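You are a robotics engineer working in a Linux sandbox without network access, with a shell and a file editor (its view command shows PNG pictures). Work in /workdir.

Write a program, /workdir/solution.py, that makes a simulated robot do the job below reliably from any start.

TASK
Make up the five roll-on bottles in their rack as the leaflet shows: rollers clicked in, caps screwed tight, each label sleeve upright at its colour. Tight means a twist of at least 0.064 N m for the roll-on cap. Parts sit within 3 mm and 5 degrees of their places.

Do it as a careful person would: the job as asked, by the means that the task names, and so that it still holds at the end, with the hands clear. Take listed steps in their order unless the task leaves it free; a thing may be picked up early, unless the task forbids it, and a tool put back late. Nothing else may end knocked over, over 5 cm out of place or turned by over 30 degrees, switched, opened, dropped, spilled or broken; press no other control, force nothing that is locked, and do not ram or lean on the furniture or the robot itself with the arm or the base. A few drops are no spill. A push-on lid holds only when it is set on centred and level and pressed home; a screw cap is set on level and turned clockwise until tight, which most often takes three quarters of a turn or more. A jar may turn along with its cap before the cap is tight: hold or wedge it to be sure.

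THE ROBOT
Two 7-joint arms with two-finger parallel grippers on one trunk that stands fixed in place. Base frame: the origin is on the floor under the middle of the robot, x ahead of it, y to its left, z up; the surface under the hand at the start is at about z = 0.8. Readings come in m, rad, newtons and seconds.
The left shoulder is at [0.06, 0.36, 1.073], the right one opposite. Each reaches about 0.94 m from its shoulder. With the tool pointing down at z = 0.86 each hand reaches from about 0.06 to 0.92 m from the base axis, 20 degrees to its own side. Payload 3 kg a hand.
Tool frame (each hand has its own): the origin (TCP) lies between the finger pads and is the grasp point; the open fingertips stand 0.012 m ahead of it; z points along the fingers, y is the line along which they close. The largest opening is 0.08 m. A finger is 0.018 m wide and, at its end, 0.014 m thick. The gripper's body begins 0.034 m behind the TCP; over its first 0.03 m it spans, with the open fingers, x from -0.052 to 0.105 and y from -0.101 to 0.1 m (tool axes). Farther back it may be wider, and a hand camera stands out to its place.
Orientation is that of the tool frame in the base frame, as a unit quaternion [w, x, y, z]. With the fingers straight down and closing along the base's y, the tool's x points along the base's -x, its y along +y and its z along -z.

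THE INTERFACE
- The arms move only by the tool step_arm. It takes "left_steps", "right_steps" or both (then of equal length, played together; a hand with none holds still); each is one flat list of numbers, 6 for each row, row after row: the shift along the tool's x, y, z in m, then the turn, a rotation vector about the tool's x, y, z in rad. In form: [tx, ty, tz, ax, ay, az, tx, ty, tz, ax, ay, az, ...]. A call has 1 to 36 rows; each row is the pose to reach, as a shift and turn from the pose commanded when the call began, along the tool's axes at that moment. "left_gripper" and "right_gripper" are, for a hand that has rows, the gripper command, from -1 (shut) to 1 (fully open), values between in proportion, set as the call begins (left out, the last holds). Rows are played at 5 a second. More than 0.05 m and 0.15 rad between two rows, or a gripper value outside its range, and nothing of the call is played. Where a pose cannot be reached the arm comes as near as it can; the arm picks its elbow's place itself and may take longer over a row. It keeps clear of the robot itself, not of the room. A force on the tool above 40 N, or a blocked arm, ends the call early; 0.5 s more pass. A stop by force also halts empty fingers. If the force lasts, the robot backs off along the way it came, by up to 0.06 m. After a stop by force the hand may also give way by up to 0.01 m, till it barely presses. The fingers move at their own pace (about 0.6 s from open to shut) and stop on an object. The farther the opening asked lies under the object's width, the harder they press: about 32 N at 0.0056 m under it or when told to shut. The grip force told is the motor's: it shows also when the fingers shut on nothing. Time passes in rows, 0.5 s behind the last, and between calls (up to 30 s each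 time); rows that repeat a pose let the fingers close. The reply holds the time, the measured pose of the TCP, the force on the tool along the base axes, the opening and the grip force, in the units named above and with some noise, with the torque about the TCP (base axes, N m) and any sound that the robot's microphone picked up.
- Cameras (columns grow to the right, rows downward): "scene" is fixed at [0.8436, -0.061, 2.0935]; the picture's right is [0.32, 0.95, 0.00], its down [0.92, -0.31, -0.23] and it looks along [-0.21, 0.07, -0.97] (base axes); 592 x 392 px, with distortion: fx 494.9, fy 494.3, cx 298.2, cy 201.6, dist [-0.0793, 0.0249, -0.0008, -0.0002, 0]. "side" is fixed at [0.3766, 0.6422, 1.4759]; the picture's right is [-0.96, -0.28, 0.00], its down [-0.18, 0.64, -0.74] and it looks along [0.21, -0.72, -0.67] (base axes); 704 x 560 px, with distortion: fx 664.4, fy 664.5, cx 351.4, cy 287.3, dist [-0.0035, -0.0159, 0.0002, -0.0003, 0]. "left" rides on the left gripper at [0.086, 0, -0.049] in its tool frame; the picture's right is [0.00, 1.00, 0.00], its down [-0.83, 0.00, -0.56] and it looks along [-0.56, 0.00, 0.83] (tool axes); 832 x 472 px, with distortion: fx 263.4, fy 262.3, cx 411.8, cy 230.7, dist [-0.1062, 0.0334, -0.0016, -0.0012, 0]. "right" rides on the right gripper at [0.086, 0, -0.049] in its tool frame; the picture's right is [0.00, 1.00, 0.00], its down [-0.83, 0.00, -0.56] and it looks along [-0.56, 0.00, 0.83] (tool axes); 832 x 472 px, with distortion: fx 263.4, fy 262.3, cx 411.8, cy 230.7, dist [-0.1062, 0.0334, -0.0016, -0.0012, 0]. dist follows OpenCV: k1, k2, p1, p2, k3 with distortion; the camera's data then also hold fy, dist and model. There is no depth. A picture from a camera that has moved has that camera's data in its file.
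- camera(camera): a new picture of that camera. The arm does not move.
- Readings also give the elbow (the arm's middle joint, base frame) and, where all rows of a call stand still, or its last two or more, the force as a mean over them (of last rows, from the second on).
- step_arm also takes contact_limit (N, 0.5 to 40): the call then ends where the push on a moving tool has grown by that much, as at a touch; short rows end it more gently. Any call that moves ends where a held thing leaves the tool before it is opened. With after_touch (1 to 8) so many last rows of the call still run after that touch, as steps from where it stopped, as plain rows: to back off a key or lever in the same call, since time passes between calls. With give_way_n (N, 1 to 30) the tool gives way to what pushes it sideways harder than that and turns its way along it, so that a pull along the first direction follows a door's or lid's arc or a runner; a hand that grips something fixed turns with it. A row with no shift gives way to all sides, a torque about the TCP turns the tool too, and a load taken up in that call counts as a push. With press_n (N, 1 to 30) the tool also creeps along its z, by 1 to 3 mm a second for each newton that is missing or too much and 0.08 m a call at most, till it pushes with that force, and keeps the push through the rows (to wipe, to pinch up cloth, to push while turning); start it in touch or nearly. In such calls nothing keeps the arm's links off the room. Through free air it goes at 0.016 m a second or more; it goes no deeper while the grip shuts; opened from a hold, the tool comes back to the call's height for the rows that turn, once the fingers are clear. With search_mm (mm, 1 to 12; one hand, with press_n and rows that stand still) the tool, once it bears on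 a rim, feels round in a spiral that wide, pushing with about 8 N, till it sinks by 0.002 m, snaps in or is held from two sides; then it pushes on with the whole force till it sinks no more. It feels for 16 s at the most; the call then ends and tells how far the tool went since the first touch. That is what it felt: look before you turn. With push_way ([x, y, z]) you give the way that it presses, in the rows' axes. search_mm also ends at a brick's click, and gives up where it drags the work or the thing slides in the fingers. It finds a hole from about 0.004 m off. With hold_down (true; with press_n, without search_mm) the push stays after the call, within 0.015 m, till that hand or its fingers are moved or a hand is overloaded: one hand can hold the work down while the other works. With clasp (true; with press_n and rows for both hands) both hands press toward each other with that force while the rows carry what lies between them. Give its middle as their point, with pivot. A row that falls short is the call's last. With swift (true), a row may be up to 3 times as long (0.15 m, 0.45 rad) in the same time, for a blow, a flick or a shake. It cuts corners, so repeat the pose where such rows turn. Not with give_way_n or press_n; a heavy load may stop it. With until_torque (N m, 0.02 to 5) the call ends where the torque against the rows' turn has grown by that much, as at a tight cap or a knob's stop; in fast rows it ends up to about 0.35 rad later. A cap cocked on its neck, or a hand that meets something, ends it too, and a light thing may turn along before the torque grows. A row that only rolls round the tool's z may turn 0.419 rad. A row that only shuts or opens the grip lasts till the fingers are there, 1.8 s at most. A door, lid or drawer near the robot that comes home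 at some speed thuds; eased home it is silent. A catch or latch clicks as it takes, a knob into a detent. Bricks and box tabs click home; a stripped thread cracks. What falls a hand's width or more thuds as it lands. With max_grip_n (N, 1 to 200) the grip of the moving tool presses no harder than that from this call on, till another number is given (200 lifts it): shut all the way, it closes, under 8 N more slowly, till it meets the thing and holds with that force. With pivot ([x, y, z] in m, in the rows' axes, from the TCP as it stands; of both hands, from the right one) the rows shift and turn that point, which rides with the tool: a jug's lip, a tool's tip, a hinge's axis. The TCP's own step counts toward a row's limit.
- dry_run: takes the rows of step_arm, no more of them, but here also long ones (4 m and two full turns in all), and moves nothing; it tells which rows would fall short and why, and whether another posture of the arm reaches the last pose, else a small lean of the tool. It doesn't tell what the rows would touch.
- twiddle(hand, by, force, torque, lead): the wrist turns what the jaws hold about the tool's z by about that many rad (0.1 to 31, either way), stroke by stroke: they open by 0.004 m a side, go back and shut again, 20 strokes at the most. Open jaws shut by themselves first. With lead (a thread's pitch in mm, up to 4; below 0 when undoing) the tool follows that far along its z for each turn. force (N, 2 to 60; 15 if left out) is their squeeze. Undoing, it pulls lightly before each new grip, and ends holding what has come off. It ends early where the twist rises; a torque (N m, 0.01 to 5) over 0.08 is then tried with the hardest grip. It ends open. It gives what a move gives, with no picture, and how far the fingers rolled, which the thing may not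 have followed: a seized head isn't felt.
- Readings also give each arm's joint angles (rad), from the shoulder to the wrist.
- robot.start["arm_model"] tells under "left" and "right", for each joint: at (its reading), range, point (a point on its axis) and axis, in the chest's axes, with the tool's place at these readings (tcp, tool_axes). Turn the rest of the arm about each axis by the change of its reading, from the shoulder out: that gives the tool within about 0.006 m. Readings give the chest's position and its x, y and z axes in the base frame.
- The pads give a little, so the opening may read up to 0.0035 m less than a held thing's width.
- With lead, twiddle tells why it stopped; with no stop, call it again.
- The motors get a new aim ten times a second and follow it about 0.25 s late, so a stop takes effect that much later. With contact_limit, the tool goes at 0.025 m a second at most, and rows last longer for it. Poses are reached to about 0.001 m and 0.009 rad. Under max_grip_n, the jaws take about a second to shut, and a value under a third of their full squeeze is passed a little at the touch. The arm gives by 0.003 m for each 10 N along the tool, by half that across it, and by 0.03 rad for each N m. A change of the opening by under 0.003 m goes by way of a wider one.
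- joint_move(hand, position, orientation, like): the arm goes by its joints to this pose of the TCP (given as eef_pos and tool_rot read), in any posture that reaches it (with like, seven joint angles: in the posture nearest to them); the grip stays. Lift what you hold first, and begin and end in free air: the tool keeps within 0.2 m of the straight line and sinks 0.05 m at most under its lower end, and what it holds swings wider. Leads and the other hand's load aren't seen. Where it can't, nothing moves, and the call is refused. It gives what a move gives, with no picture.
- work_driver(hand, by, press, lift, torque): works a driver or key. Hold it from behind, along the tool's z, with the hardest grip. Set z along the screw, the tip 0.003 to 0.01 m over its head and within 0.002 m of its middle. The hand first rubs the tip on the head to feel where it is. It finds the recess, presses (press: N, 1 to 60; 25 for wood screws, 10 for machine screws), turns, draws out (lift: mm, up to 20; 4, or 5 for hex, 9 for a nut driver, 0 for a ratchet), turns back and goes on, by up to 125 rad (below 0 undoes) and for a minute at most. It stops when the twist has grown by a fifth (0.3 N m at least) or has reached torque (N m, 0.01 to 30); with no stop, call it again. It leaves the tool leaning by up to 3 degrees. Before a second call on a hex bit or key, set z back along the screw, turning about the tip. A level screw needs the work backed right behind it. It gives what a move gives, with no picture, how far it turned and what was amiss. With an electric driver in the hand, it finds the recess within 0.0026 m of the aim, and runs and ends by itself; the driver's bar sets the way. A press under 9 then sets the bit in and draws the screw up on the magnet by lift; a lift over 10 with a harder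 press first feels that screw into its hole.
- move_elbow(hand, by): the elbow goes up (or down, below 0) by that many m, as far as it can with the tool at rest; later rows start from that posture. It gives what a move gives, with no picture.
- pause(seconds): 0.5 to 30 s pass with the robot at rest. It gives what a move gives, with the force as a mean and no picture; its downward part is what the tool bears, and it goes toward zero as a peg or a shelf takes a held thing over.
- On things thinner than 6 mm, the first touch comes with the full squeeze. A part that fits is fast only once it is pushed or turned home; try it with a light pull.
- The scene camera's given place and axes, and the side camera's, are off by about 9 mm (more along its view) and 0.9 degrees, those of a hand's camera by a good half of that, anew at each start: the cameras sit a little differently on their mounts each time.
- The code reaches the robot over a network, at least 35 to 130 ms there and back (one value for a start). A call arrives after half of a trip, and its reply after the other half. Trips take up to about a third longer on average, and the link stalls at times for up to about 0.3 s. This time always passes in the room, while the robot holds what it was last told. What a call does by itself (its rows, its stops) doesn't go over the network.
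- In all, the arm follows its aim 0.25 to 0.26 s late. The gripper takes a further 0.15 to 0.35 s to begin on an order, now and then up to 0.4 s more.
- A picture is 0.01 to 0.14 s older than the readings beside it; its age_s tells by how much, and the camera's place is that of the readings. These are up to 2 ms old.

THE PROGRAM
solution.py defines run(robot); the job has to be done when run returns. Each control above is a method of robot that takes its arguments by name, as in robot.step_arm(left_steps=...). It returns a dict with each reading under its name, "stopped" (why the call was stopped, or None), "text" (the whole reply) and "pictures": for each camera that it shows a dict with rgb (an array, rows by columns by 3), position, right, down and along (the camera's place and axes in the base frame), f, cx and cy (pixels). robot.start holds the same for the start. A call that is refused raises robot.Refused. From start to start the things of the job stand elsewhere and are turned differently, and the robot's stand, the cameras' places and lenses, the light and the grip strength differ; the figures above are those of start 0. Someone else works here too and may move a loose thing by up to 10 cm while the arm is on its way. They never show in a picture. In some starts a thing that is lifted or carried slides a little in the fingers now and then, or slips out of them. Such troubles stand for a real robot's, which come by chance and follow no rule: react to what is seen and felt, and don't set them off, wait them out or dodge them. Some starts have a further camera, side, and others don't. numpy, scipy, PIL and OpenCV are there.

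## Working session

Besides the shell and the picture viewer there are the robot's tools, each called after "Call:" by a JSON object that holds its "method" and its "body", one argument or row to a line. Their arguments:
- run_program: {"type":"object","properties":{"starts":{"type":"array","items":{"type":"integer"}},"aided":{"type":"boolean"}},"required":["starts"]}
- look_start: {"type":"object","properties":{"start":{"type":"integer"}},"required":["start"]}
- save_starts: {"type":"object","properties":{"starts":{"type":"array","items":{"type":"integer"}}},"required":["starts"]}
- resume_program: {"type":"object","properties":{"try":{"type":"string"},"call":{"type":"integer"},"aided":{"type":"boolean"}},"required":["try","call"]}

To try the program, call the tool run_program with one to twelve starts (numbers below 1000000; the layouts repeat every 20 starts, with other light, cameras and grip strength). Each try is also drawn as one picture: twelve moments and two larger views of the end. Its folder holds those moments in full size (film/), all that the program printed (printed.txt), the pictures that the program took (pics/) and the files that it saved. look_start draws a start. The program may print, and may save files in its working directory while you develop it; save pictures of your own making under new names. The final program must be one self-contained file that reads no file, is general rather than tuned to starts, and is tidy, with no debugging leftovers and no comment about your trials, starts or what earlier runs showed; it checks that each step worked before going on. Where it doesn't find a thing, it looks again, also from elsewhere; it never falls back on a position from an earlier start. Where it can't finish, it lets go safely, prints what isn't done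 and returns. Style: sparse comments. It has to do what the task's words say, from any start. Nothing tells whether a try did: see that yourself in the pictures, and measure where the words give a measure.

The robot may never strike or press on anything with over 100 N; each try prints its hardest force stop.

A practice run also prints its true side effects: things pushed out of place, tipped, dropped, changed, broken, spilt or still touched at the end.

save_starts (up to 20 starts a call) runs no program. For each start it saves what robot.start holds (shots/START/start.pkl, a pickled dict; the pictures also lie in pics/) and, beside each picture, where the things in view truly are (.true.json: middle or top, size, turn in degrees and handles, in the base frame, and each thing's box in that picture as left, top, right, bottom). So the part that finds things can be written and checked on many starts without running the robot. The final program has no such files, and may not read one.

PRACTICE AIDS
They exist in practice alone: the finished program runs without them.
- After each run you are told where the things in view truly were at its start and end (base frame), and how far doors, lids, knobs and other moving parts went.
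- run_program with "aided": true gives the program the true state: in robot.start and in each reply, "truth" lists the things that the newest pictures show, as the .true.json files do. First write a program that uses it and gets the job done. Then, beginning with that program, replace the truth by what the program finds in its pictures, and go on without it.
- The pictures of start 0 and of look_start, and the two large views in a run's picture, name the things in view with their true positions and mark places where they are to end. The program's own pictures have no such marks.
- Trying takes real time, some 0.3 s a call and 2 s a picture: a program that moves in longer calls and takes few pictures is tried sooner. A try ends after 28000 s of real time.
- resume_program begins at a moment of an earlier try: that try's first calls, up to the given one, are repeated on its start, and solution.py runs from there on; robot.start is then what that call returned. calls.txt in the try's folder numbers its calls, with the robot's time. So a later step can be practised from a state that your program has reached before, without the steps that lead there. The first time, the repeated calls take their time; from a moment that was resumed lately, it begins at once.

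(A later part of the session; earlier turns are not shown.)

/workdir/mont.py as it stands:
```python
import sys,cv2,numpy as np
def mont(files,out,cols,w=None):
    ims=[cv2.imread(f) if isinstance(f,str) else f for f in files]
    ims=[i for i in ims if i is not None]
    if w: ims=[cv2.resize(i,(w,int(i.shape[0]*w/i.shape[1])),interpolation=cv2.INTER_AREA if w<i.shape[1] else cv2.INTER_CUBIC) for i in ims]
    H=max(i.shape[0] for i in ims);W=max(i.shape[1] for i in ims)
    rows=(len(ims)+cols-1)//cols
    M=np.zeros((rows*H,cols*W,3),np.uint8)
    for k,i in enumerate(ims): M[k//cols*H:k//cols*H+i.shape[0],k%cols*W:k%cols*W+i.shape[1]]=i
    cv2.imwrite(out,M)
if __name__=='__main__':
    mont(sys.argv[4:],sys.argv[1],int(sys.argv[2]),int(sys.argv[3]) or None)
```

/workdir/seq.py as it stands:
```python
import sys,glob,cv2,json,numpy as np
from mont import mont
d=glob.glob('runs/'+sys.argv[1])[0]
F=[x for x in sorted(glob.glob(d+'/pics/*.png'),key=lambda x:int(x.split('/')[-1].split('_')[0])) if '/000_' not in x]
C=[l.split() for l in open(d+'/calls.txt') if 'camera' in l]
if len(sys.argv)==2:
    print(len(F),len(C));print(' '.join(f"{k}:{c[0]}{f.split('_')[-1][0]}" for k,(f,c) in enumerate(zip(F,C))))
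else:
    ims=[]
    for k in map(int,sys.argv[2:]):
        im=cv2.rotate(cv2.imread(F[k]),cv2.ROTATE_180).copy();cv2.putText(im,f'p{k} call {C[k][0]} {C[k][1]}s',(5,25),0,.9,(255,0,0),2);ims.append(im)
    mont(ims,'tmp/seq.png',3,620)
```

Call:
{"method": "run_program", "body": {
  "starts": [73,74,76,80,81,82,83,84,85,86],
  "aided": true
}}

```text
start 73: the program ran to its end; ended at 1405 s after 778 calls; force stops 0; side effects: none; picture: runs/032_start73/film.png
truly, at the start (base frame, m): bottle rack middle [0.732, 0.056, 0.814], turned -87.0 degrees; roll-on bottle middle [0.541, 0.197, 0.834], turned 115.0 degrees; purple label sleeve middle [0.638, 0.0, 0.813], turned -89.0 degrees; roll-on bottle middle [0.533, 0.318, 0.834], turned 141.0 degrees; green label sleeve middle [0.655, 0.178, 0.813], turned -91.0 degrees; roll-on bottle middle [0.55, 0.255, 0.834], turned 127.0 degrees; yellow label sleeve middle [0.627, -0.071, 0.813], turned -100.0 degrees; roll-on bottle middle [0.726, 0.23, 0.834], turned -21.0 degrees; pink label sleeve middle [0.658, 0.048, 0.813], turned -92.0 degrees; roll-on bottle middle [0.669, 0.286, 0.834], turned 58.0 degrees; blue label sleeve middle [0.635, 0.118, 0.813], turned -76.0 degrees; roller insert middle [0.595, 0.076, 0.812], turned 30.0 degrees; roll-on cap middle [0.581, -0.243, 0.816], turned -85.0 degrees; roller insert middle [0.645, -0.241, 0.812], turned 74.0 degrees; roll-on cap middle [0.602, -0.328, 0.816], turned -34.0 degrees; roller insert middle [0.756, -0.118, 0.812], turned -90.0 degrees
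truly, at the end (base frame, m): bottle rack middle [0.737, 0.057, 0.814], turned -87.0 degrees; roll-on bottle middle [0.75, -0.042, 0.842], turned 52.0 degrees; purple label sleeve middle [0.74, 0.157, 0.841], turned -154.0 degrees; roll-on bottle middle [0.744, 0.058, 0.842], turned 100.0 degrees; green label sleeve middle [0.743, 0.108, 0.841], turned -133.0 degrees; roll-on bottle middle [0.747, 0.008, 0.842], turned 28.0 degrees; yellow label sleeve middle [0.745, 0.057, 0.841], turned -141.0 degrees; roll-on bottle middle [0.74, 0.158, 0.842], turned -33.0 degrees; pink label sleeve middle [0.747, 0.008, 0.841], turned -126.0 degrees; roll-on bottle middle [0.743, 0.108, 0.842], turned -6.0 degrees; blue label sleeve middle [0.749, -0.043, 0.841], turned -118.0 degrees; roller insert middle [0.743, 0.108, 0.88], turned -2.0 degrees; roll-on cap middle [0.744, 0.058, 0.881], turned -121.0 degrees; roller insert middle [0.747, 0.008, 0.88], turned 35.0 degrees; roll-on cap middle [0.75, -0.042, 0.881], turned -59.0 degrees; roller insert middle [0.75, -0.042, 0.88], turned -93.0 degrees
STRESS
Setback: the roller is not between the fingers.
All five bottles are made up.

start 74: the program ran to its end; ended at 1270 s after 713 calls; force stops 0; side effects: none; picture: runs/032_start74/film.png
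truly, at the start (base frame, m): bottle rack middle [0.716, 0.116, 0.814], turned -88.0 degrees; roll-on bottle middle [0.631, 0.377, 0.834], turned -67.0 degrees; purple label sleeve middle [0.619, 0.069, 0.813], turned -142.0 degrees; roll-on bottle middle [0.545, 0.348, 0.834], turned -76.0 degrees; green label sleeve middle [0.64, 0.26, 0.813], turned 155.0 degrees; roll-on bottle middle [0.593, 0.32, 0.834], turned 67.0 degrees; yellow label sleeve middle [0.676, -0.101, 0.813], turned 148.0 degrees; roll-on bottle middle [0.707, 0.291, 0.834], turned 108.0 degrees; pink label sleeve middle [0.644, 0.128, 0.813], turned -76.0 degrees; roll-on bottle middle [0.713, 0.373, 0.834], turned 53.0 degrees; blue label sleeve middle [0.643, 0.191, 0.813], turned -151.0 degrees; roller insert middle [0.762, 0.307, 0.812], turned 41.0 degrees; roll-on cap middle [0.53, -0.085, 0.816], turned -93.0 degrees; roller insert middle [0.617, 0.011, 0.812], turned -68.0 degrees; roll-on cap middle [0.611, -0.305, 0.816], turned -119.0 degrees; roller insert middle [0.609, 0.435, 0.812], turned -24.0 degrees
truly, at the end (base frame, m): bottle rack middle [0.724, 0.117, 0.814], turned -88.0 degrees; roll-on bottle middle [0.73, 0.168, 0.842], turned -118.0 degrees; purple label sleeve middle [0.729, 0.217, 0.841], turned 164.0 degrees; roll-on bottle middle [0.736, 0.018, 0.842], turned -136.0 degrees; green label sleeve middle [0.731, 0.168, 0.841], turned 101.0 degrees; roll-on bottle middle [0.734, 0.068, 0.842], turned 5.0 degrees; yellow label sleeve middle [0.732, 0.117, 0.841], turned 100.0 degrees; roll-on bottle middle [0.732, 0.117, 0.842], turned 84.0 degrees; pink label sleeve middle [0.734, 0.068, 0.841], turned -125.0 degrees; roll-on bottle middle [0.729, 0.217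, 0.842], turned 39.0 degrees; blue label sleeve middle [0.736, 0.018, 0.841], turned 163.0 degrees; roller insert middle [0.729, 0.217, 0.88], turned 21.0 degrees; roll-on cap middle [0.729, 0.217, 0.881], turned -100.0 degrees; roller insert middle [0.736, 0.018, 0.88], turned -85.0 degrees; roll-on cap middle [0.734, 0.068, 0.881], turned -83.0 degrees; roller insert middle [0.73, 0.168, 0.88], turned -34.0 degrees
STRESS
Setback: the cap is not between the fingers.
All five bottles are made up.

start 76: the program ran to its end; ended at 1420 s after 818 calls; force stops 0; side effects: none; picture: runs/032_start76/film.png
truly, at the start (base frame, m): bottle rack middle [0.782, 0.111, 0.814], turned -93.0 degrees; roll-on bottle middle [0.636, 0.246, 0.834], turned 13.0 degrees; purple label sleeve middle [0.662, 0.028, 0.813], turned -150.0 degrees; roll-on bottle middle [0.688, 0.427, 0.834], turned -51.0 degrees; green label sleeve middle [0.743, 0.293, 0.813], turned -82.0 degrees; roll-on bottle middle [0.693, 0.277, 0.834], turned 29.0 degrees; yellow label sleeve middle [0.66, -0.037, 0.813], turned -93.0 degrees; roll-on bottle middle [0.795, 0.284, 0.834], turned -34.0 degrees; pink label sleeve middle [0.708, 0.22, 0.813], turned -68.0 degrees; roll-on bottle middle [0.68, 0.362, 0.834], turned 179.0 degrees; blue label sleeve middle [0.698, 0.106, 0.813], turned -61.0 degrees; roller insert middle [0.59, 0.304, 0.812], turned -30.0 degrees; roll-on cap middle [0.62, -0.098, 0.816], turned -56.0 degrees; roller insert middle [0.748, 0.346, 0.812], turned 80.0 degrees; roll-on cap middle [0.637, -0.169, 0.816], turned -106.0 degrees; roller insert middle [0.706, -0.268, 0.812], turned 123.0 degrees
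truly, at the end (base frame, m): bottle rack middle [0.767, 0.119, 0.814], turned -93.0 degrees; roll-on bottle middle [0.769, 0.019, 0.842], turned 17.0 degrees; purple label sleeve middle [0.781, 0.219, 0.841], turned -102.0 degrees; roll-on bottle middle [0.781, 0.219, 0.842], turned -59.0 degrees; green label sleeve middle [0.778, 0.169, 0.841], turned -5.0 degrees; roll-on bottle middle [0.772, 0.069, 0.842], turned 56.0 degrees; yellow label sleeve middle [0.774, 0.119, 0.841], turned -39.0 degrees; roll-on bottle middle [0.778, 0.168, 0.842], turned -19.0 degrees; pink label sleeve middle [0.772, 0.069, 0.841], turned 29.0 degrees; roll-on bottle middle [0.774, 0.119, 0.842], turned -149.0 degrees; blue label sleeve middle [0.769, 0.019, 0.841], turned -7.0 degrees; roller insert middle [0.778, 0.168, 0.88], turned -39.0 degrees; roll-on cap middle [0.781, 0.219, 0.881], turned -52.0 degrees; roller insert middle [0.781, 0.219, 0.88], turned 36.0 degrees; roll-on cap middle [0.778, 0.168, 0.881], turned -75.0 degrees; roller insert middle [0.769, 0.019, 0.88], turned 85.0 degrees
STRESS
Setback: the roller is not between the fingers.
All five bottles are made up.

start 80: the program ran to its end; ended at 1164 s after 657 calls; force stops 0; side effects: none; picture: runs/032_start80/film.png
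truly, at the start (base frame, m): bottle rack middle [0.71, 0.001, 0.814], turned -95.0 degrees; roll-on bottle middle [0.606, 0.111, 0.834], turned 7.0 degrees; purple label sleeve middle [0.614, -0.076, 0.813], turned -91.0 degrees; roll-on bottle middle [0.572, 0.317, 0.834], turned -3.0 degrees; green label sleeve middle [0.546, 0.143, 0.813], turned 60.0 degrees; roll-on bottle middle [0.697, 0.177, 0.834], turned -48.0 degrees; yellow label sleeve middle [0.618, -0.152, 0.813], turned -88.0 degrees; roll-on bottle middle [0.626, 0.267, 0.834], turned -54.0 degrees; pink label sleeve middle [0.618, -0.014, 0.813], turned -83.0 degrees; roll-on bottle middle [0.694, 0.32, 0.834], turned 174.0 degrees; blue label sleeve middle [0.625, 0.058, 0.813], turned -81.0 degrees; roller insert middle [0.521, 0.013, 0.812], turned -92.0 degrees; roll-on cap middle [0.545, -0.134, 0.816], turned -62.0 degrees; roller insert middle [0.671, 0.233, 0.812], turned -124.0 degrees; roll-on cap middle [0.514, -0.233, 0.816], turned 37.0 degrees; roller insert middle [0.652, 0.174, 0.812], turned -43.0 degrees
truly, at the end (base frame, m): bottle rack middle [0.714, 0.001, 0.814], turned -96.0 degrees; roll-on bottle middle [0.712, -0.099, 0.842], turned 42.0 degrees; purple label sleeve middle [0.731, 0.1, 0.841], turned -43.0 degrees; roll-on bottle middle [0.726, 0.051, 0.842], turned 29.0 degrees; green label sleeve middle [0.726, 0.051, 0.841], turned 89.0 degrees; roll-on bottle middle [0.717, -0.05, 0.842], turned 1.0 degrees; yellow label sleeve middle [0.721, 0.001, 0.841], turned -38.0 degrees; roll-on bottle middle [0.721, 0.001, 0.842], turned -24.0 degrees; pink label sleeve middle [0.717, -0.049, 0.841], turned -31.0 degrees; roll-on bottle middle [0.731, 0.1, 0.842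], turned 167.0 degrees; blue label sleeve middle [0.712, -0.099, 0.841], turned -26.0 degrees; roller insert middle [0.726, 0.051, 0.88], turned -96.0 degrees; roll-on cap middle [0.726, 0.051, 0.881], turned -64.0 degrees; roller insert middle [0.731, 0.1, 0.88], turned -131.0 degrees; roll-on cap middle [0.721, 0.001, 0.881], turned 69.0 degrees; roller insert middle [0.721, 0.001, 0.88], turned -49.0 degrees
STRESS
All five bottles are made up.

start 81: the program ran to its end; ended at 1407 s after 814 calls; force stops 0; side effects: none; picture: runs/032_start81/film.png
truly, at the start (base frame, m): bottle rack middle [0.722, 0.103, 0.814], turned -93.0 degrees; roll-on bottle middle [0.565, 0.326, 0.834], turned 81.0 degrees; purple label sleeve middle [0.616, 0.046, 0.813], turned 71.0 degrees; roll-on bottle middle [0.552, 0.405, 0.834], turned 63.0 degrees; green label sleeve middle [0.59, 0.27, 0.813], turned 176.0 degrees; roll-on bottle middle [0.623, 0.346, 0.834], turned -91.0 degrees; yellow label sleeve middle [0.624, -0.013, 0.813], turned -107.0 degrees; roll-on bottle middle [0.683, 0.273, 0.834], turned -56.0 degrees; pink label sleeve middle [0.62, 0.126, 0.813], turned -7.0 degrees; roll-on bottle middle [0.713, 0.391, 0.834], turned -126.0 degrees; blue label sleeve middle [0.641, 0.198, 0.813], turned 129.0 degrees; roller insert middle [0.56, 0.45, 0.812], turned -98.0 degrees; roll-on cap middle [0.547, -0.05, 0.816], turned 79.0 degrees; roller insert middle [0.565, -0.091, 0.812], turned 70.0 degrees; roll-on cap middle [0.643, -0.306, 0.816], turned 115.0 degrees; roller insert middle [0.68, -0.06, 0.812], turned 76.0 degrees
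truly, at the end (base frame, m): bottle rack middle [0.723, 0.104, 0.814], turned -93.0 degrees; roll-on bottle middle [0.725, 0.003, 0.842], turned 115.0 degrees; purple label sleeve middle [0.736, 0.203, 0.841], turned 143.0 degrees; roll-on bottle middle [0.733, 0.154, 0.842], turned 9.0 degrees; green label sleeve middle [0.733, 0.154, 0.841], turned -138.0 degrees; roll-on bottle middle [0.731, 0.103, 0.842], turned -72.0 degrees; yellow label sleeve middle [0.731, 0.103, 0.841], turned -56.0 degrees; roll-on bottle middle [0.728, 0.054, 0.842], turned -43.0 degrees; pink label sleeve middle [0.728, 0.054, 0.841], turned 27.0 degrees; roll-on bottle middle [0.736, 0.203, 0.842], turned -133.0 degrees; blue label sleeve middle [0.725, 0.003, 0.841], turned -170.0 degrees; roller insert middle [0.725, 0.003, 0.88], turned -106.0 degrees; roll-on cap middle [0.731, 0.103, 0.88], turned 98.0 degrees; roller insert middle [0.728, 0.054, 0.88], turned 68.0 degrees; roll-on cap middle [0.725, 0.003, 0.881], turned 115.0 degrees; roller insert middle [0.736, 0.203, 0.88], turned 15.0 degrees
STRESS
Setback: a roller is missing.
Setback: the cap is not between the fingers.
All five bottles are made up.

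start 82: the program ran to its end; ended at 1387 s after 804 calls; force stops 0; side effects: none; picture: runs/032_start82/film.png
truly, at the start (base frame, m): bottle rack middle [0.733, -0.029, 0.814], turned -88.0 degrees; roll-on bottle middle [0.55, 0.226, 0.834], turned -136.0 degrees; purple label sleeve middle [0.62, -0.062, 0.813], turned 156.0 degrees; roll-on bottle middle [0.582, 0.28, 0.834], turned 26.0 degrees; green label sleeve middle [0.617, 0.11, 0.813], turned -89.0 degrees; roll-on bottle middle [0.607, 0.228, 0.834], turned 55.0 degrees; yellow label sleeve middle [0.554, -0.155, 0.813], turned 18.0 degrees; roll-on bottle middle [0.72, 0.163, 0.834], turned -82.0 degrees; pink label sleeve middle [0.635, -0.004, 0.813], turned -77.0 degrees; roll-on bottle middle [0.681, 0.213, 0.834], turned 109.0 degrees; blue label sleeve middle [0.642, 0.048, 0.813], turned -85.0 degrees; roller insert middle [0.67, -0.078, 0.812], turned 145.0 degrees; roll-on cap middle [0.535, -0.229, 0.816], turned -104.0 degrees; roller insert middle [0.57, 0.164, 0.812], turned -98.0 degrees; roll-on cap middle [0.578, -0.262, 0.816], turned 91.0 degrees; roller insert middle [0.706, 0.26, 0.812], turned 163.0 degrees
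truly, at the end (base frame, m): bottle rack middle [0.736, -0.029, 0.814], turned -89.0 degrees; roll-on bottle middle [0.746, -0.128, 0.842], turned -148.0 degrees; purple label sleeve middle [0.741, 0.071, 0.841], turned 114.0 degrees; roll-on bottle middle [0.743, -0.028, 0.842], turned -9.0 degrees; green label sleeve middle [0.742, 0.021, 0.841], turned -125.0 degrees; roll-on bottle middle [0.744, -0.079, 0.842], turned 1.0 degrees; yellow label sleeve middle [0.743, -0.028, 0.841], turned -23.0 degrees; roll-on bottle middle [0.742, 0.021, 0.842], turned -110.0 degrees; pink label sleeve middle [0.744, -0.079, 0.841], turned -151.0 degrees; roll-on bottle middle [0.741, 0.071, 0.842], turned 105.0 degrees; blue label sleeve middle [0.745, -0.128, 0.841], turned -48.0 degrees; roller insert middle [0.744, -0.079, 0.88], turned 133.0 degrees; roll-on cap middle [0.742, 0.021, 0.881], turned -148.0 degrees; roller insert middle [0.742, 0.021, 0.88], turned -108.0 degrees; roll-on cap middle [0.743, -0.028, 0.881], turned 129.0 degrees; roller insert middle [0.741, 0.071, 0.88], turned 160.0 degrees
STRESS
Setback: the roller is not between the fingers.
All five bottles are made up.

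start 83: the program ran to its end; ended at 1512 s after 836 calls; force stops 0; side effects: none; picture: runs/032_start83/film.png
truly, at the start (base frame, m): bottle rack middle [0.788, 0.086, 0.814], turned -88.0 degrees; roll-on bottle middle [0.598, 0.259, 0.834], turned -90.0 degrees; purple label sleeve middle [0.663, 0.035, 0.813], turned -85.0 degrees; roll-on bottle middle [0.657, 0.331, 0.834], turned 135.0 degrees; green label sleeve middle [0.703, 0.222, 0.813], turned -111.0 degrees; roll-on bottle middle [0.738, 0.339, 0.834], turned 154.0 degrees; yellow label sleeve middle [0.717, -0.021, 0.813], turned 95.0 degrees; roll-on bottle middle [0.703, 0.28, 0.834], turned -88.0 degrees; pink label sleeve middle [0.691, 0.084, 0.813], turned -105.0 degrees; roll-on bottle middle [0.791, 0.342, 0.834], turned 125.0 degrees; blue label sleeve middle [0.707, 0.166, 0.813], turned 134.0 degrees; roller insert middle [0.652, 0.146, 0.812], turned -130.0 degrees; roll-on cap middle [0.576, -0.067, 0.816], turned -122.0 degrees; roller insert middle [0.696, -0.069, 0.812], turned -27.0 degrees; roll-on cap middle [0.709, -0.29, 0.816], turned -40.0 degrees; roller insert middle [0.653, -0.211, 0.812], turned -155.0 degrees
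truly, at the end (base frame, m): bottle rack middle [0.765, 0.074, 0.814], turned -88.0 degrees; roll-on bottle middle [0.776, -0.025, 0.842], turned -59.0 degrees; purple label sleeve middle [0.77, 0.174, 0.841], turned -143.0 degrees; roll-on bottle middle [0.774, 0.075, 0.842], turned 141.0 degrees; green label sleeve middle [0.772, 0.124, 0.841], turned -171.0 degrees; roll-on bottle middle [0.772, 0.124, 0.842], turned 108.0 degrees; yellow label sleeve middle [0.773, 0.074, 0.841], turned 101.0 degrees; roll-on bottle middle [0.775, 0.025, 0.842], turned -141.0 degrees; pink label sleeve middle [0.775, 0.024, 0.841], turned -160.0 degrees; roll-on bottle middle [0.77, 0.174, 0.842], turned 126.0 degrees; blue label sleeve middle [0.777, -0.025, 0.841], turned -21.0 degrees; roller insert middle [0.77, 0.174, 0.88], turned -130.0 degrees; roll-on cap middle [0.772, 0.124, 0.881], turned -163.0 degrees; roller insert middle [0.772, 0.124, 0.88], turned -73.0 degrees; roll-on cap middle [0.776, -0.025, 0.881], turned -57.0 degrees; roller insert middle [0.775, 0.025, 0.88], turned -166.0 degrees
STRESS
Setback: things have been moved.
All five bottles are made up.

start 84: the program ran to its end; ended at 1313 s after 702 calls; force stops 0; side effects: none; picture: runs/032_start84/film.png
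truly, at the start (base frame, m): bottle rack middle [0.777, 0.086, 0.814], turned -91.0 degrees; roll-on bottle middle [0.623, 0.333, 0.834], turned 9.0 degrees; purple label sleeve middle [0.68, 0.051, 0.813], turned -83.0 degrees; roll-on bottle middle [0.681, 0.299, 0.834], turned -95.0 degrees; green label sleeve middle [0.665, 0.203, 0.813], turned -80.0 degrees; roll-on bottle middle [0.669, 0.36, 0.834], turned 176.0 degrees; yellow label sleeve middle [0.709, -0.034, 0.813], turned -93.0 degrees; roll-on bottle middle [0.782, 0.352, 0.834], turned 98.0 degrees; pink label sleeve middle [0.683, 0.1, 0.813], turned -90.0 degrees; roll-on bottle middle [0.731, 0.368, 0.834], turned -140.0 degrees; blue label sleeve middle [0.696, 0.155, 0.813], turned 3.0 degrees; roller insert middle [0.584, 0.007, 0.812], turned 27.0 degrees; roll-on cap middle [0.585, -0.105, 0.816], turned 26.0 degrees; roller insert middle [0.788, 0.306, 0.812], turned -14.0 degrees; roll-on cap middle [0.676, -0.18, 0.816], turned 47.0 degrees; roller insert middle [0.604, 0.241, 0.812], turned 65.0 degrees
truly, at the end (base frame, m): bottle rack middle [0.766, 0.076, 0.814], turned -91.0 degrees; roll-on bottle middle [0.773, -0.024, 0.842], turned -35.0 degrees; purple label sleeve middle [0.775, 0.176, 0.841], turned -162.0 degrees; roll-on bottle middle [0.773, 0.026, 0.842], turned -145.0 degrees; green label sleeve middle [0.774, 0.126, 0.841], turned -127.0 degrees; roll-on bottle middle [0.774, 0.076, 0.842], turned 146.0 degrees; yellow label sleeve middle [0.773, 0.076, 0.841], turned -146.0 degrees; roll-on bottle middle [0.774, 0.177, 0.842], turned 97.0 degrees; pink label sleeve middle [0.774, 0.026, 0.841], turned -162.0 degrees; roll-on bottle middle [0.774, 0.126, 0.842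], turned 174.0 degrees; blue label sleeve middle [0.772, -0.024, 0.841], turned 41.0 degrees; roller insert middle [0.773, -0.024, 0.88], turned 8.0 degrees; roll-on cap middle [0.774, 0.126, 0.88], turned 66.0 degrees; roller insert middle [0.774, 0.177, 0.88], turned -15.0 degrees; roll-on cap middle [0.773, 0.026, 0.881], turned 85.0 degrees; roller insert middle [0.774, 0.126, 0.88], turned 62.0 degrees
STRESS
Setback: the yellow sleeve is not where it was seen.
All five bottles are made up.

start 85: the program ran to its end; ended at 1341 s after 776 calls; force stops 0; side effects: none; picture: runs/032_start85/film.png
truly, at the start (base frame, m): bottle rack middle [0.721, -0.028, 0.814], turned -92.0 degrees; roll-on bottle middle [0.593, 0.142, 0.834], turned 129.0 degrees; purple label sleeve middle [0.626, -0.058, 0.813], turned -85.0 degrees; roll-on bottle middle [0.563, 0.328, 0.834], turned 69.0 degrees; green label sleeve middle [0.655, 0.142, 0.813], turned 6.0 degrees; roll-on bottle middle [0.635, 0.273, 0.834], turned 142.0 degrees; yellow label sleeve middle [0.65, -0.122, 0.813], turned 173.0 degrees; roll-on bottle middle [0.703, 0.187, 0.834], turned 59.0 degrees; pink label sleeve middle [0.64, 0.004, 0.813], turned -77.0 degrees; roll-on bottle middle [0.749, 0.179, 0.834], turned -2.0 degrees; blue label sleeve middle [0.619, 0.066, 0.813], turned -119.0 degrees; roller insert middle [0.682, 0.347, 0.812], turned -99.0 degrees; roll-on cap middle [0.637, -0.262, 0.816], turned -105.0 degrees; roller insert middle [0.593, -0.163, 0.812], turned 173.0 degrees; roll-on cap middle [0.645, -0.32, 0.816], turned -180.0 degrees; roller insert middle [0.583, 0.213, 0.812], turned 37.0 degrees
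truly, at the end (base frame, m): bottle rack middle [0.725, -0.028, 0.814], turned -92.0 degrees; roll-on bottle middle [0.729, -0.129, 0.842], turned 120.0 degrees; purple label sleeve middle [0.738, 0.071, 0.841], turned -24.0 degrees; roll-on bottle middle [0.733, -0.029, 0.842], turned 102.0 degrees; green label sleeve middle [0.735, 0.021, 0.841], turned 53.0 degrees; roll-on bottle middle [0.735, 0.021, 0.842], turned -177.0 degrees; yellow label sleeve middle [0.733, -0.028, 0.841], turned -140.0 degrees; roll-on bottle middle [0.731, -0.079, 0.842], turned 113.0 degrees; pink label sleeve middle [0.731, -0.079, 0.841], turned -22.0 degrees; roll-on bottle middle [0.737, 0.071, 0.842], turned -8.0 degrees; blue label sleeve middle [0.729, -0.129, 0.841], turned -61.0 degrees; roll-on cap middle [0.733, -0.029, 0.881], turned -153.0 degrees; roller insert middle [0.733, -0.029, 0.88], turned 164.0 degrees; roll-on cap middle [0.731, -0.079, 0.881], turned 152.0 degrees; roll-on cap middle [0.737, 0.071, 0.881], turned -24.0 degrees; roller insert middle [0.731, -0.079, 0.88], turned 154.0 degrees
STRESS
Setback: the roller is not between the fingers.
All five bottles are made up.

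start 86: the program ran to its end; ended at 732 s after 393 calls; force stops 0; side effects: none; picture: runs/032_start86/film.png
truly, at the start (base frame, m): bottle rack middle [0.714, 0.124, 0.814], turned -93.0 degrees; roll-on bottle middle [0.61, 0.424, 0.834], turned -84.0 degrees; purple label sleeve middle [0.631, 0.077, 0.813], turned -94.0 degrees; roll-on bottle middle [0.654, 0.471, 0.834], turned 42.0 degrees; green label sleeve middle [0.681, 0.291, 0.813], turned -84.0 degrees; roll-on bottle middle [0.58, 0.355, 0.834], turned 176.0 degrees; yellow label sleeve middle [0.637, -0.022, 0.813], turned -78.0 degrees; roll-on bottle middle [0.726, 0.323, 0.834], turned -92.0 degrees; pink label sleeve middle [0.617, 0.132, 0.813], turned -92.0 degrees; roll-on bottle middle [0.662, 0.34, 0.834], turned -40.0 degrees; blue label sleeve middle [0.639, 0.211, 0.813], turned -105.0 degrees; roller insert middle [0.513, 0.219, 0.812], turned 79.0 degrees; roll-on cap middle [0.54, 0.011, 0.816], turned 18.0 degrees; roller insert middle [0.685, 0.411, 0.812], turned 159.0 degrees; roll-on cap middle [0.566, -0.179, 0.816], turned 109.0 degrees; roller insert middle [0.576, 0.292, 0.812], turned 76.0 degrees
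truly, at the end (base frame, m): bottle rack middle [0.713, 0.124, 0.814], turned -93.0 degrees; roll-on bottle middle [0.724, 0.173, 0.842], turned -36.0 degrees; purple label sleeve middle [0.631, 0.077, 0.813], turned -94.0 degrees; roll-on bottle middle [0.726, 0.223, 0.842], turned 43.0 degrees; green label sleeve middle [0.681, 0.291, 0.813], turned -84.0 degrees; roll-on bottle middle [0.716, 0.023, 0.842], turned -142.0 degrees; yellow label sleeve middle [0.637, -0.022, 0.813], turned -78.0 degrees; roll-on bottle middle [0.721, 0.124, 0.842], turned -26.0 degrees; pink label sleeve middle [0.617, 0.132, 0.813], turned -92.0 degrees; roll-on bottle middle [0.719, 0.073, 0.842], turned 3.0 degrees; blue label sleeve middle [0.639, 0.211, 0.813], turned -105.0 degrees; roller insert middle [0.724, 0.173, 0.88], turned 80.0 degrees; roll-on cap middle [0.54, 0.011, 0.816], turned 18.0 degrees; roller insert middle [0.768, 0.416, 0.808], turned 93.0 degrees; roll-on cap middle [0.566, -0.179, 0.816], turned 109.0 degrees; roller insert middle [0.726, 0.223, 0.88], turned 76.0 degrees
STRESS
Setback: the roller is not in the fingers.
Setback: a roller is missing.
Setback: a roller is missing.
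Setback: a roller is missing.
Setback: a roller is missing.
Setback: a roller is missing.
Setback: a roller is missing.
Setback: a roller is missing.
Not done: roller at blue, cap at purple, cap at green, cap at yellow, cap at pink, cap at blue, sleeve at purple, sleeve at green, sleeve at yellow, sleeve at pink, sleeve at blue
```

```bash
cd /workdir; grep -c FREED runs/032_*/out.txt | tr '\n' ' '; echo; grep -h -B4 FREED runs/032_*/out.txt | sed 's/MOVED.*//' | grep -oE "g[0-9.]+ |press=[0-9]+|ttle\[[^]]*\] y-?[0-9]+ t[0-9]+|FREED.*" | sed -E 's/ttle.* t/t/' | tr '\n' ' ' | sed -E 's/FREED \[ *[-0-9.]+ +[-0-9.]+ +([0-9.]+) *\] \[[^]]*\]/z\1\n/g' | grep -E "t[3-9]" | head -20; grep -E "found roller|SETBACK" runs/032_start86/out.txt | tail -30; grep -n "left the tool" runs/032_start86/out.txt | cut -c1-300; cat t_fallen.py; cat ds.py
```

```text
runs/032_start73/out.txt:6 runs/032_start74/out.txt:5 runs/032_start76/out.txt:5 runs/032_start80/out.txt:0 runs/032_start81/out.txt:4 runs/032_start82/out.txt:0 runs/032_start83/out.txt:5 runs/032_start84/out.txt:0 runs/032_start85/out.txt:0 runs/032_start86/out.txt:0 
 g31.9  t4 g38.2  t7 g38.7  press=29 t2 g38.7  press=1 t1 z862.8
 g31.2  t3 g39.4  t0 g39.4  press=29 t2 g39.4  press=1 t0 z862.3
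 g31.5  t4 g38.4  t7 g38.5  press=29 t2 g38.5  press=1 t1 z862.4
 g31.0  t4 g39.1  t7 g39.1  press=29 t2 g39.1  press=1 t0 z862.4
 g30.7  t3 g38.7  t5 g38.7  press=29 t1 g38.7  press=1 t0 z862.4
 g30.9  t3 g38.8  t5 g38.8  press=29 t2 g38.8  press=1 t0 z862.8
 g31.1  t4 g38.8  t6 g39.1  press=29 t2 g39.1  press=1 t1 z862.3
#374 p103 found roller [688.19 196.19 836.  ] [0.02 1.   0.  ] 0.7 0.59
#374 p103 found roller [690.03 225.13 836.  ] [-0.11 -0.99  0.  ] 0.7 0.53
#374 p103 found roller [688.26 228.36 836.  ] [-0.03 -1.    0.  ] 0.7 0.37
#374 p103 found roller [682.48  54.57 836.  ] [-0.04  1.    0.  ] 0.7 0.51
#374 p103 found roller [683.87  77.33 836.  ] [-0.15 -0.99  0.  ] 0.7 0.52
#374 p103 found roller [688.64 208.81 828.2 ] [0. 0. 1.] 0.7 0.37
#374 p103 found roller [792.72 235.57 808.  ] [0.38 0.92 0.  ] 0.7 0.55
#374 p103 found roller [846.03 383.47 800.2 ] [0. 0. 1.] 0.7 0.38
#374 p103 SETBACK a roller is missing
#392 p111 found roller [759.71 414.03 800.2 ] [0. 0. 1.] 0.85 0.56
#392 p111 found roller [689.49 201.8  836.  ] [0.12 0.99 0.  ] 0.85 0.56
#392 p111 found roller [690.15 196.34 836.  ] [0.07 1.   0.  ] 0.85 0.55
#392 p111 found roller [682.71  69.28 836.  ] [0.24 0.97 0.  ] 0.85 0.5
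#392 p111 found roller [688.44 148.02 836.  ] [0.04 1.   0.  ] 0.85 0.47
#392 p111 found roller [684.67 155.41 828.2 ] [0. 0. 1.] 0.85 0.67
#392 p111 found roller [684.28  81.8  836.  ] [ 0.08 -1.    0.  ] 0.85 0.51
#392 p111 found roller [690.08  73.57 836.  ] [-0.42  0.91  0.  ] 0.85 0.45
#392 p111 found roller [682.84  89.23 828.2 ] [0. 0. 1.] 0.85 0.47
#392 p111 found roller [688.51 208.3  828.2 ] [0. 0. 1.] 0.85 0.46
#392 p111 found roller [759.71 414.03 800.2 ] [0. 0. 1.] 0.7 0.56
#392 p111 found roller [689.49 201.8  836.  ] [0.12 0.99 0.  ] 0.7 0.56
#392 p111 found roller [690.15 196.34 836.  ] [0.07 1.   0.  ] 0.7 0.55
#392 p111 found roller [682.71  69.28 836.  ] [0.24 0.97 0.  ] 0.7 0.5
#392 p111 found roller [688.44 148.02 836.  ] [0.04 1.   0.  ] 0.7 0.47
#392 p111 found roller [684.67 155.41 828.2 ] [0. 0. 1.] 0.7 0.67
#392 p111 found roller [684.28  81.8  836.  ] [ 0.08 -1.    0.  ] 0.7 0.51
#392 p111 found roller [690.08  73.57 836.  ] [-0.42  0.91  0.  ] 0.7 0.45
#392 p111 found roller [682.84  89.23 828.2 ] [0. 0. 1.] 0.7 0.47
#392 p111 found roller [688.51 208.3  828.2 ] [0. 0. 1.] 0.7 0.46
#392 p111 SETBACK a roller is missing
206:   168 t276 l [700.5 339.8 932.1] -0.01 0.00 F [ 0.5 -2.5 -0.4] T 0.01 g0.0 heard: thud stopped in row 11 (left hand): the held thing left the tool; the commanded pose is now the measured one MOVED roller insert[0.768, 0.416, 0.808] y93 t90
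exec(open('ds.py').read())
DEV.quiet=True
def truth_parts(T):
    out=[]
    for t in T:
        k=kind_of(t['name'])
        if k:
            y=np.radians(t['yaw']);out.append((k,np.array(t['centre']),t['tilt'],y))
    return out
import sys
for s in sys.argv[1:]:
    run=f'022_start{s}';P,S=runlog(run);T=truth_parts(pickle.load(open(f'runs/{run}/truth.pkl','rb')))
    prints={w[0]:lettering(P[p+1],Part(w[0],a[0]*MM)) for n,p,w,a in events(run,'sight') if w[0] in HUES}
    for k in range(3):
        b=bench_of(S[-1][1]);b.prints=prints;V=P[len(P)-24+8*k:][:8];t0=time.time()
        ok=b.find_rack(V);got=[]
        DEV.log=lambda *a: got.append(a)
        b.find_parts(V,True)
        print(s,k,ok,'missing',b.missing(),'%.0fs'%(time.time()-t0))
        for p in b.loose:
            if not p.standing or p.foot[2]>b.table+MM:
                t=min([t for t in T if t[0]==p.kind],key=lambda t:np.linalg.norm(t[1]-p.middle))
                m=[g[-1] for g in got if g[0]=='found' and g[1]==p.kind and np.linalg.norm(Part(p.kind,g[2]*MM,g[3]).middle-p.middle)<1e-4][-1]
                print('    ',p.kind,(p.middle*1e3).round(),'err',((p.middle-t[1])*1e3).round(),'head %.0f'%np.degrees(np.arctan2(p.axis[1],p.axis[0])),t[2],'m %.2f'%m)
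        for t in T:
            for p in b.loose:
                if p.standing and t[2]>3 and p.kind==t[0] and apart(p.middle,t[1])<.015: print('     WRONG standing',p.kind,p.foot)
        for v in V: v.maps={}
import glob,pickle,time
exec(''.join(open(f).read() for f in sorted(glob.glob('src/[a-g]_*.py'))))
from mont import mont
np.set_printoptions(suppress=True,precision=2,linewidth=170)
cals=pickle.load(open('tmp/cals.pkl','rb'))
def kind_of(n): return 'bottle' if n.endswith('bottle') else 'roller' if 'insert' in n else 'cap' if 'cap' in n else n.split()[0] if 'sleeve' in n else None
def load(s):
    f=f'runs/013_start{s}/log.pkl';L=pickle.load(open(f,'rb'));V={}
    for h in ('left','right'):
        off,m,top,yaw=cals[f,h]; V[h]=[View(l[1],off,m,.08) for l in L if l[0]==h]
    T={tuple(t['centre']):kind_of(t['name']) for l in L for t in l[3] if kind_of(t['name'])}
    return V,Rack(top,yaw),[(k,at(c,.8)) for c,k in T.items()]
STARTS=(101,103,106,108,112,115,116,118)
def start0(run):
    L=pickle.load(open(glob.glob(f'runs/{run}*/log.pkl')[0],'rb'))
    try: off,m=pickle.load(open('tmp/cal_s0.pkl','rb'))
    except FileNotFoundError:
        S=[l for l in pickle.load(open(glob.glob('runs/005*/log.pkl')[0],'rb')) if l[0]=='left'];m=np.zeros(6)
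        off=np.mean([l[2][0]+l[2][1]@CAMERA_PLACE-l[1]['position'] for l in S],0)
        print(calibrate([View(l[1],off,m,.08) for l in S],Rack(np.array([.71,.001,.828]),np.radians(-95))));pickle.dump((off,m),open('tmp/cal_s0.pkl','wb'))
    return [(View(l[1],off,m,.08),l[2]) for l in L]
def overlay(v,p,size=360,text='',half=None):
    pts=v.project(p.contour(v.eye)[0]);c=v.project(p.middle);h=half or max(abs(pts-c).max()*1.2,10);z=size/2/h
    A=np.array([[-z,0,size/2+c[0]*z],[0,-z,size/2+c[1]*z]])
    im=cv2.warpAffine(v.rgb[...,::-1],A,(size,size),flags=cv2.INTER_CUBIC);im=(255*(im/255)**.7).astype(np.uint8)
    for q in pts@A[:,:2].T+A[:,2]: cv2.circle(im,tuple((q*16).astype(int)),22,(0,255,0),-1,cv2.LINE_AA,4)
    cv2.putText(im,text,(3,15),0,.5,(255,255,0),1);return im
class _D:
    quiet=False
    def log(s,*a):
        if not s.quiet: print(*[round(float(x), 2) if isinstance(x, (float, np.floating)) else x for x in a])
DEV=_D()
def runlog(run):
    d=glob.glob(f'runs/{run}')[0];f=open(d+'/log.pkl','rb');P=[];S=[]
    files=[x for x in sorted(glob.glob(d+'/pics/*.png'),key=lambda x:int(x.split('/')[-1].split('_')[0])) if '/000_' not in x]
    while True:
        try: r=pickle.load(f)
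        except EOFError: break
        if r[0]=='pic':
            _,n,h,pic,off,m,gap,pl,ax,load=r
            if len(P)>=len(files): continue
            v=View({**pic,'rgb':cv2.imread(files[len(P)])[...,::-1]},off,m,gap);v.n=n;v.hand=h;v.place=pl;v.axes=ax;v.load=load and Part(**load)
            v.held=load and Part(v.load.kind,pl+ax@v.load.foot,ax@v.load.axis);P.append(v)
        else: S.append(r[1:])
    for v in P: v.mount=[u for u in P if u.hand==v.hand][-1].mount
    return P,S
def bench_of(s):
    b=Bench.__new__(Bench);b.rack=Rack(**s['rack']);b.leaflet=Leaflet(**s['leaflet']);b.loose=[Part(**p) for p in s['loose']]
    for k in('table','colours','placed','finished','clutter','ground'): setattr(b,k,s.get(k,s.get('done')))
    b.bumps=[];b.prints=s.get('prints',{});return b
def up(v): return cv2.rotate(v.rgb[...,::-1].copy(),cv2.ROTATE_180)

def events(run,word):
    import re
    for l in open(glob.glob(f'runs/{run}')[0]+'/out.txt'):
        w=l.split()
        if l[0]=='#' and w[2]==word: yield int(w[0][1:]),int(w[1][1:]),w[3:],[np.array(a.split(),float) for a in re.findall(r'\[([-\d. e]+)\]',l)]
def state_at(S,n): return bench_of([s for k,s in S if k<n][-1])
class FakeRobot:
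    start=pickle.load(open(glob.glob('shots/*/start.pkl')[0],'rb'))
def job_of(b):
    j=Job(FakeRobot());j.bench=b;return j
```

```bash
cd /workdir && ls runs/032_start86/pics | head -8; python - <<'EOF'
import cv2,numpy as np,glob
ims=[cv2.imread(f'runs/032_start{s}/pics/000_scene.png') for s in (86,85,84,83,82,81)]
ims=[cv2.resize(i,(660,440)) for i in ims]
cv2.imwrite('tmp/w.png',np.vstack([np.hstack(ims[:3]),np.hstack(ims[3:])]))
EOF
python - 032_start86 88 96 104 105 89 97 < seq.py
```

```text
000_left.json
000_left.png
000_right.json
000_right.png
000_scene.json
000_scene.png
000_side.json
000_side.png
```

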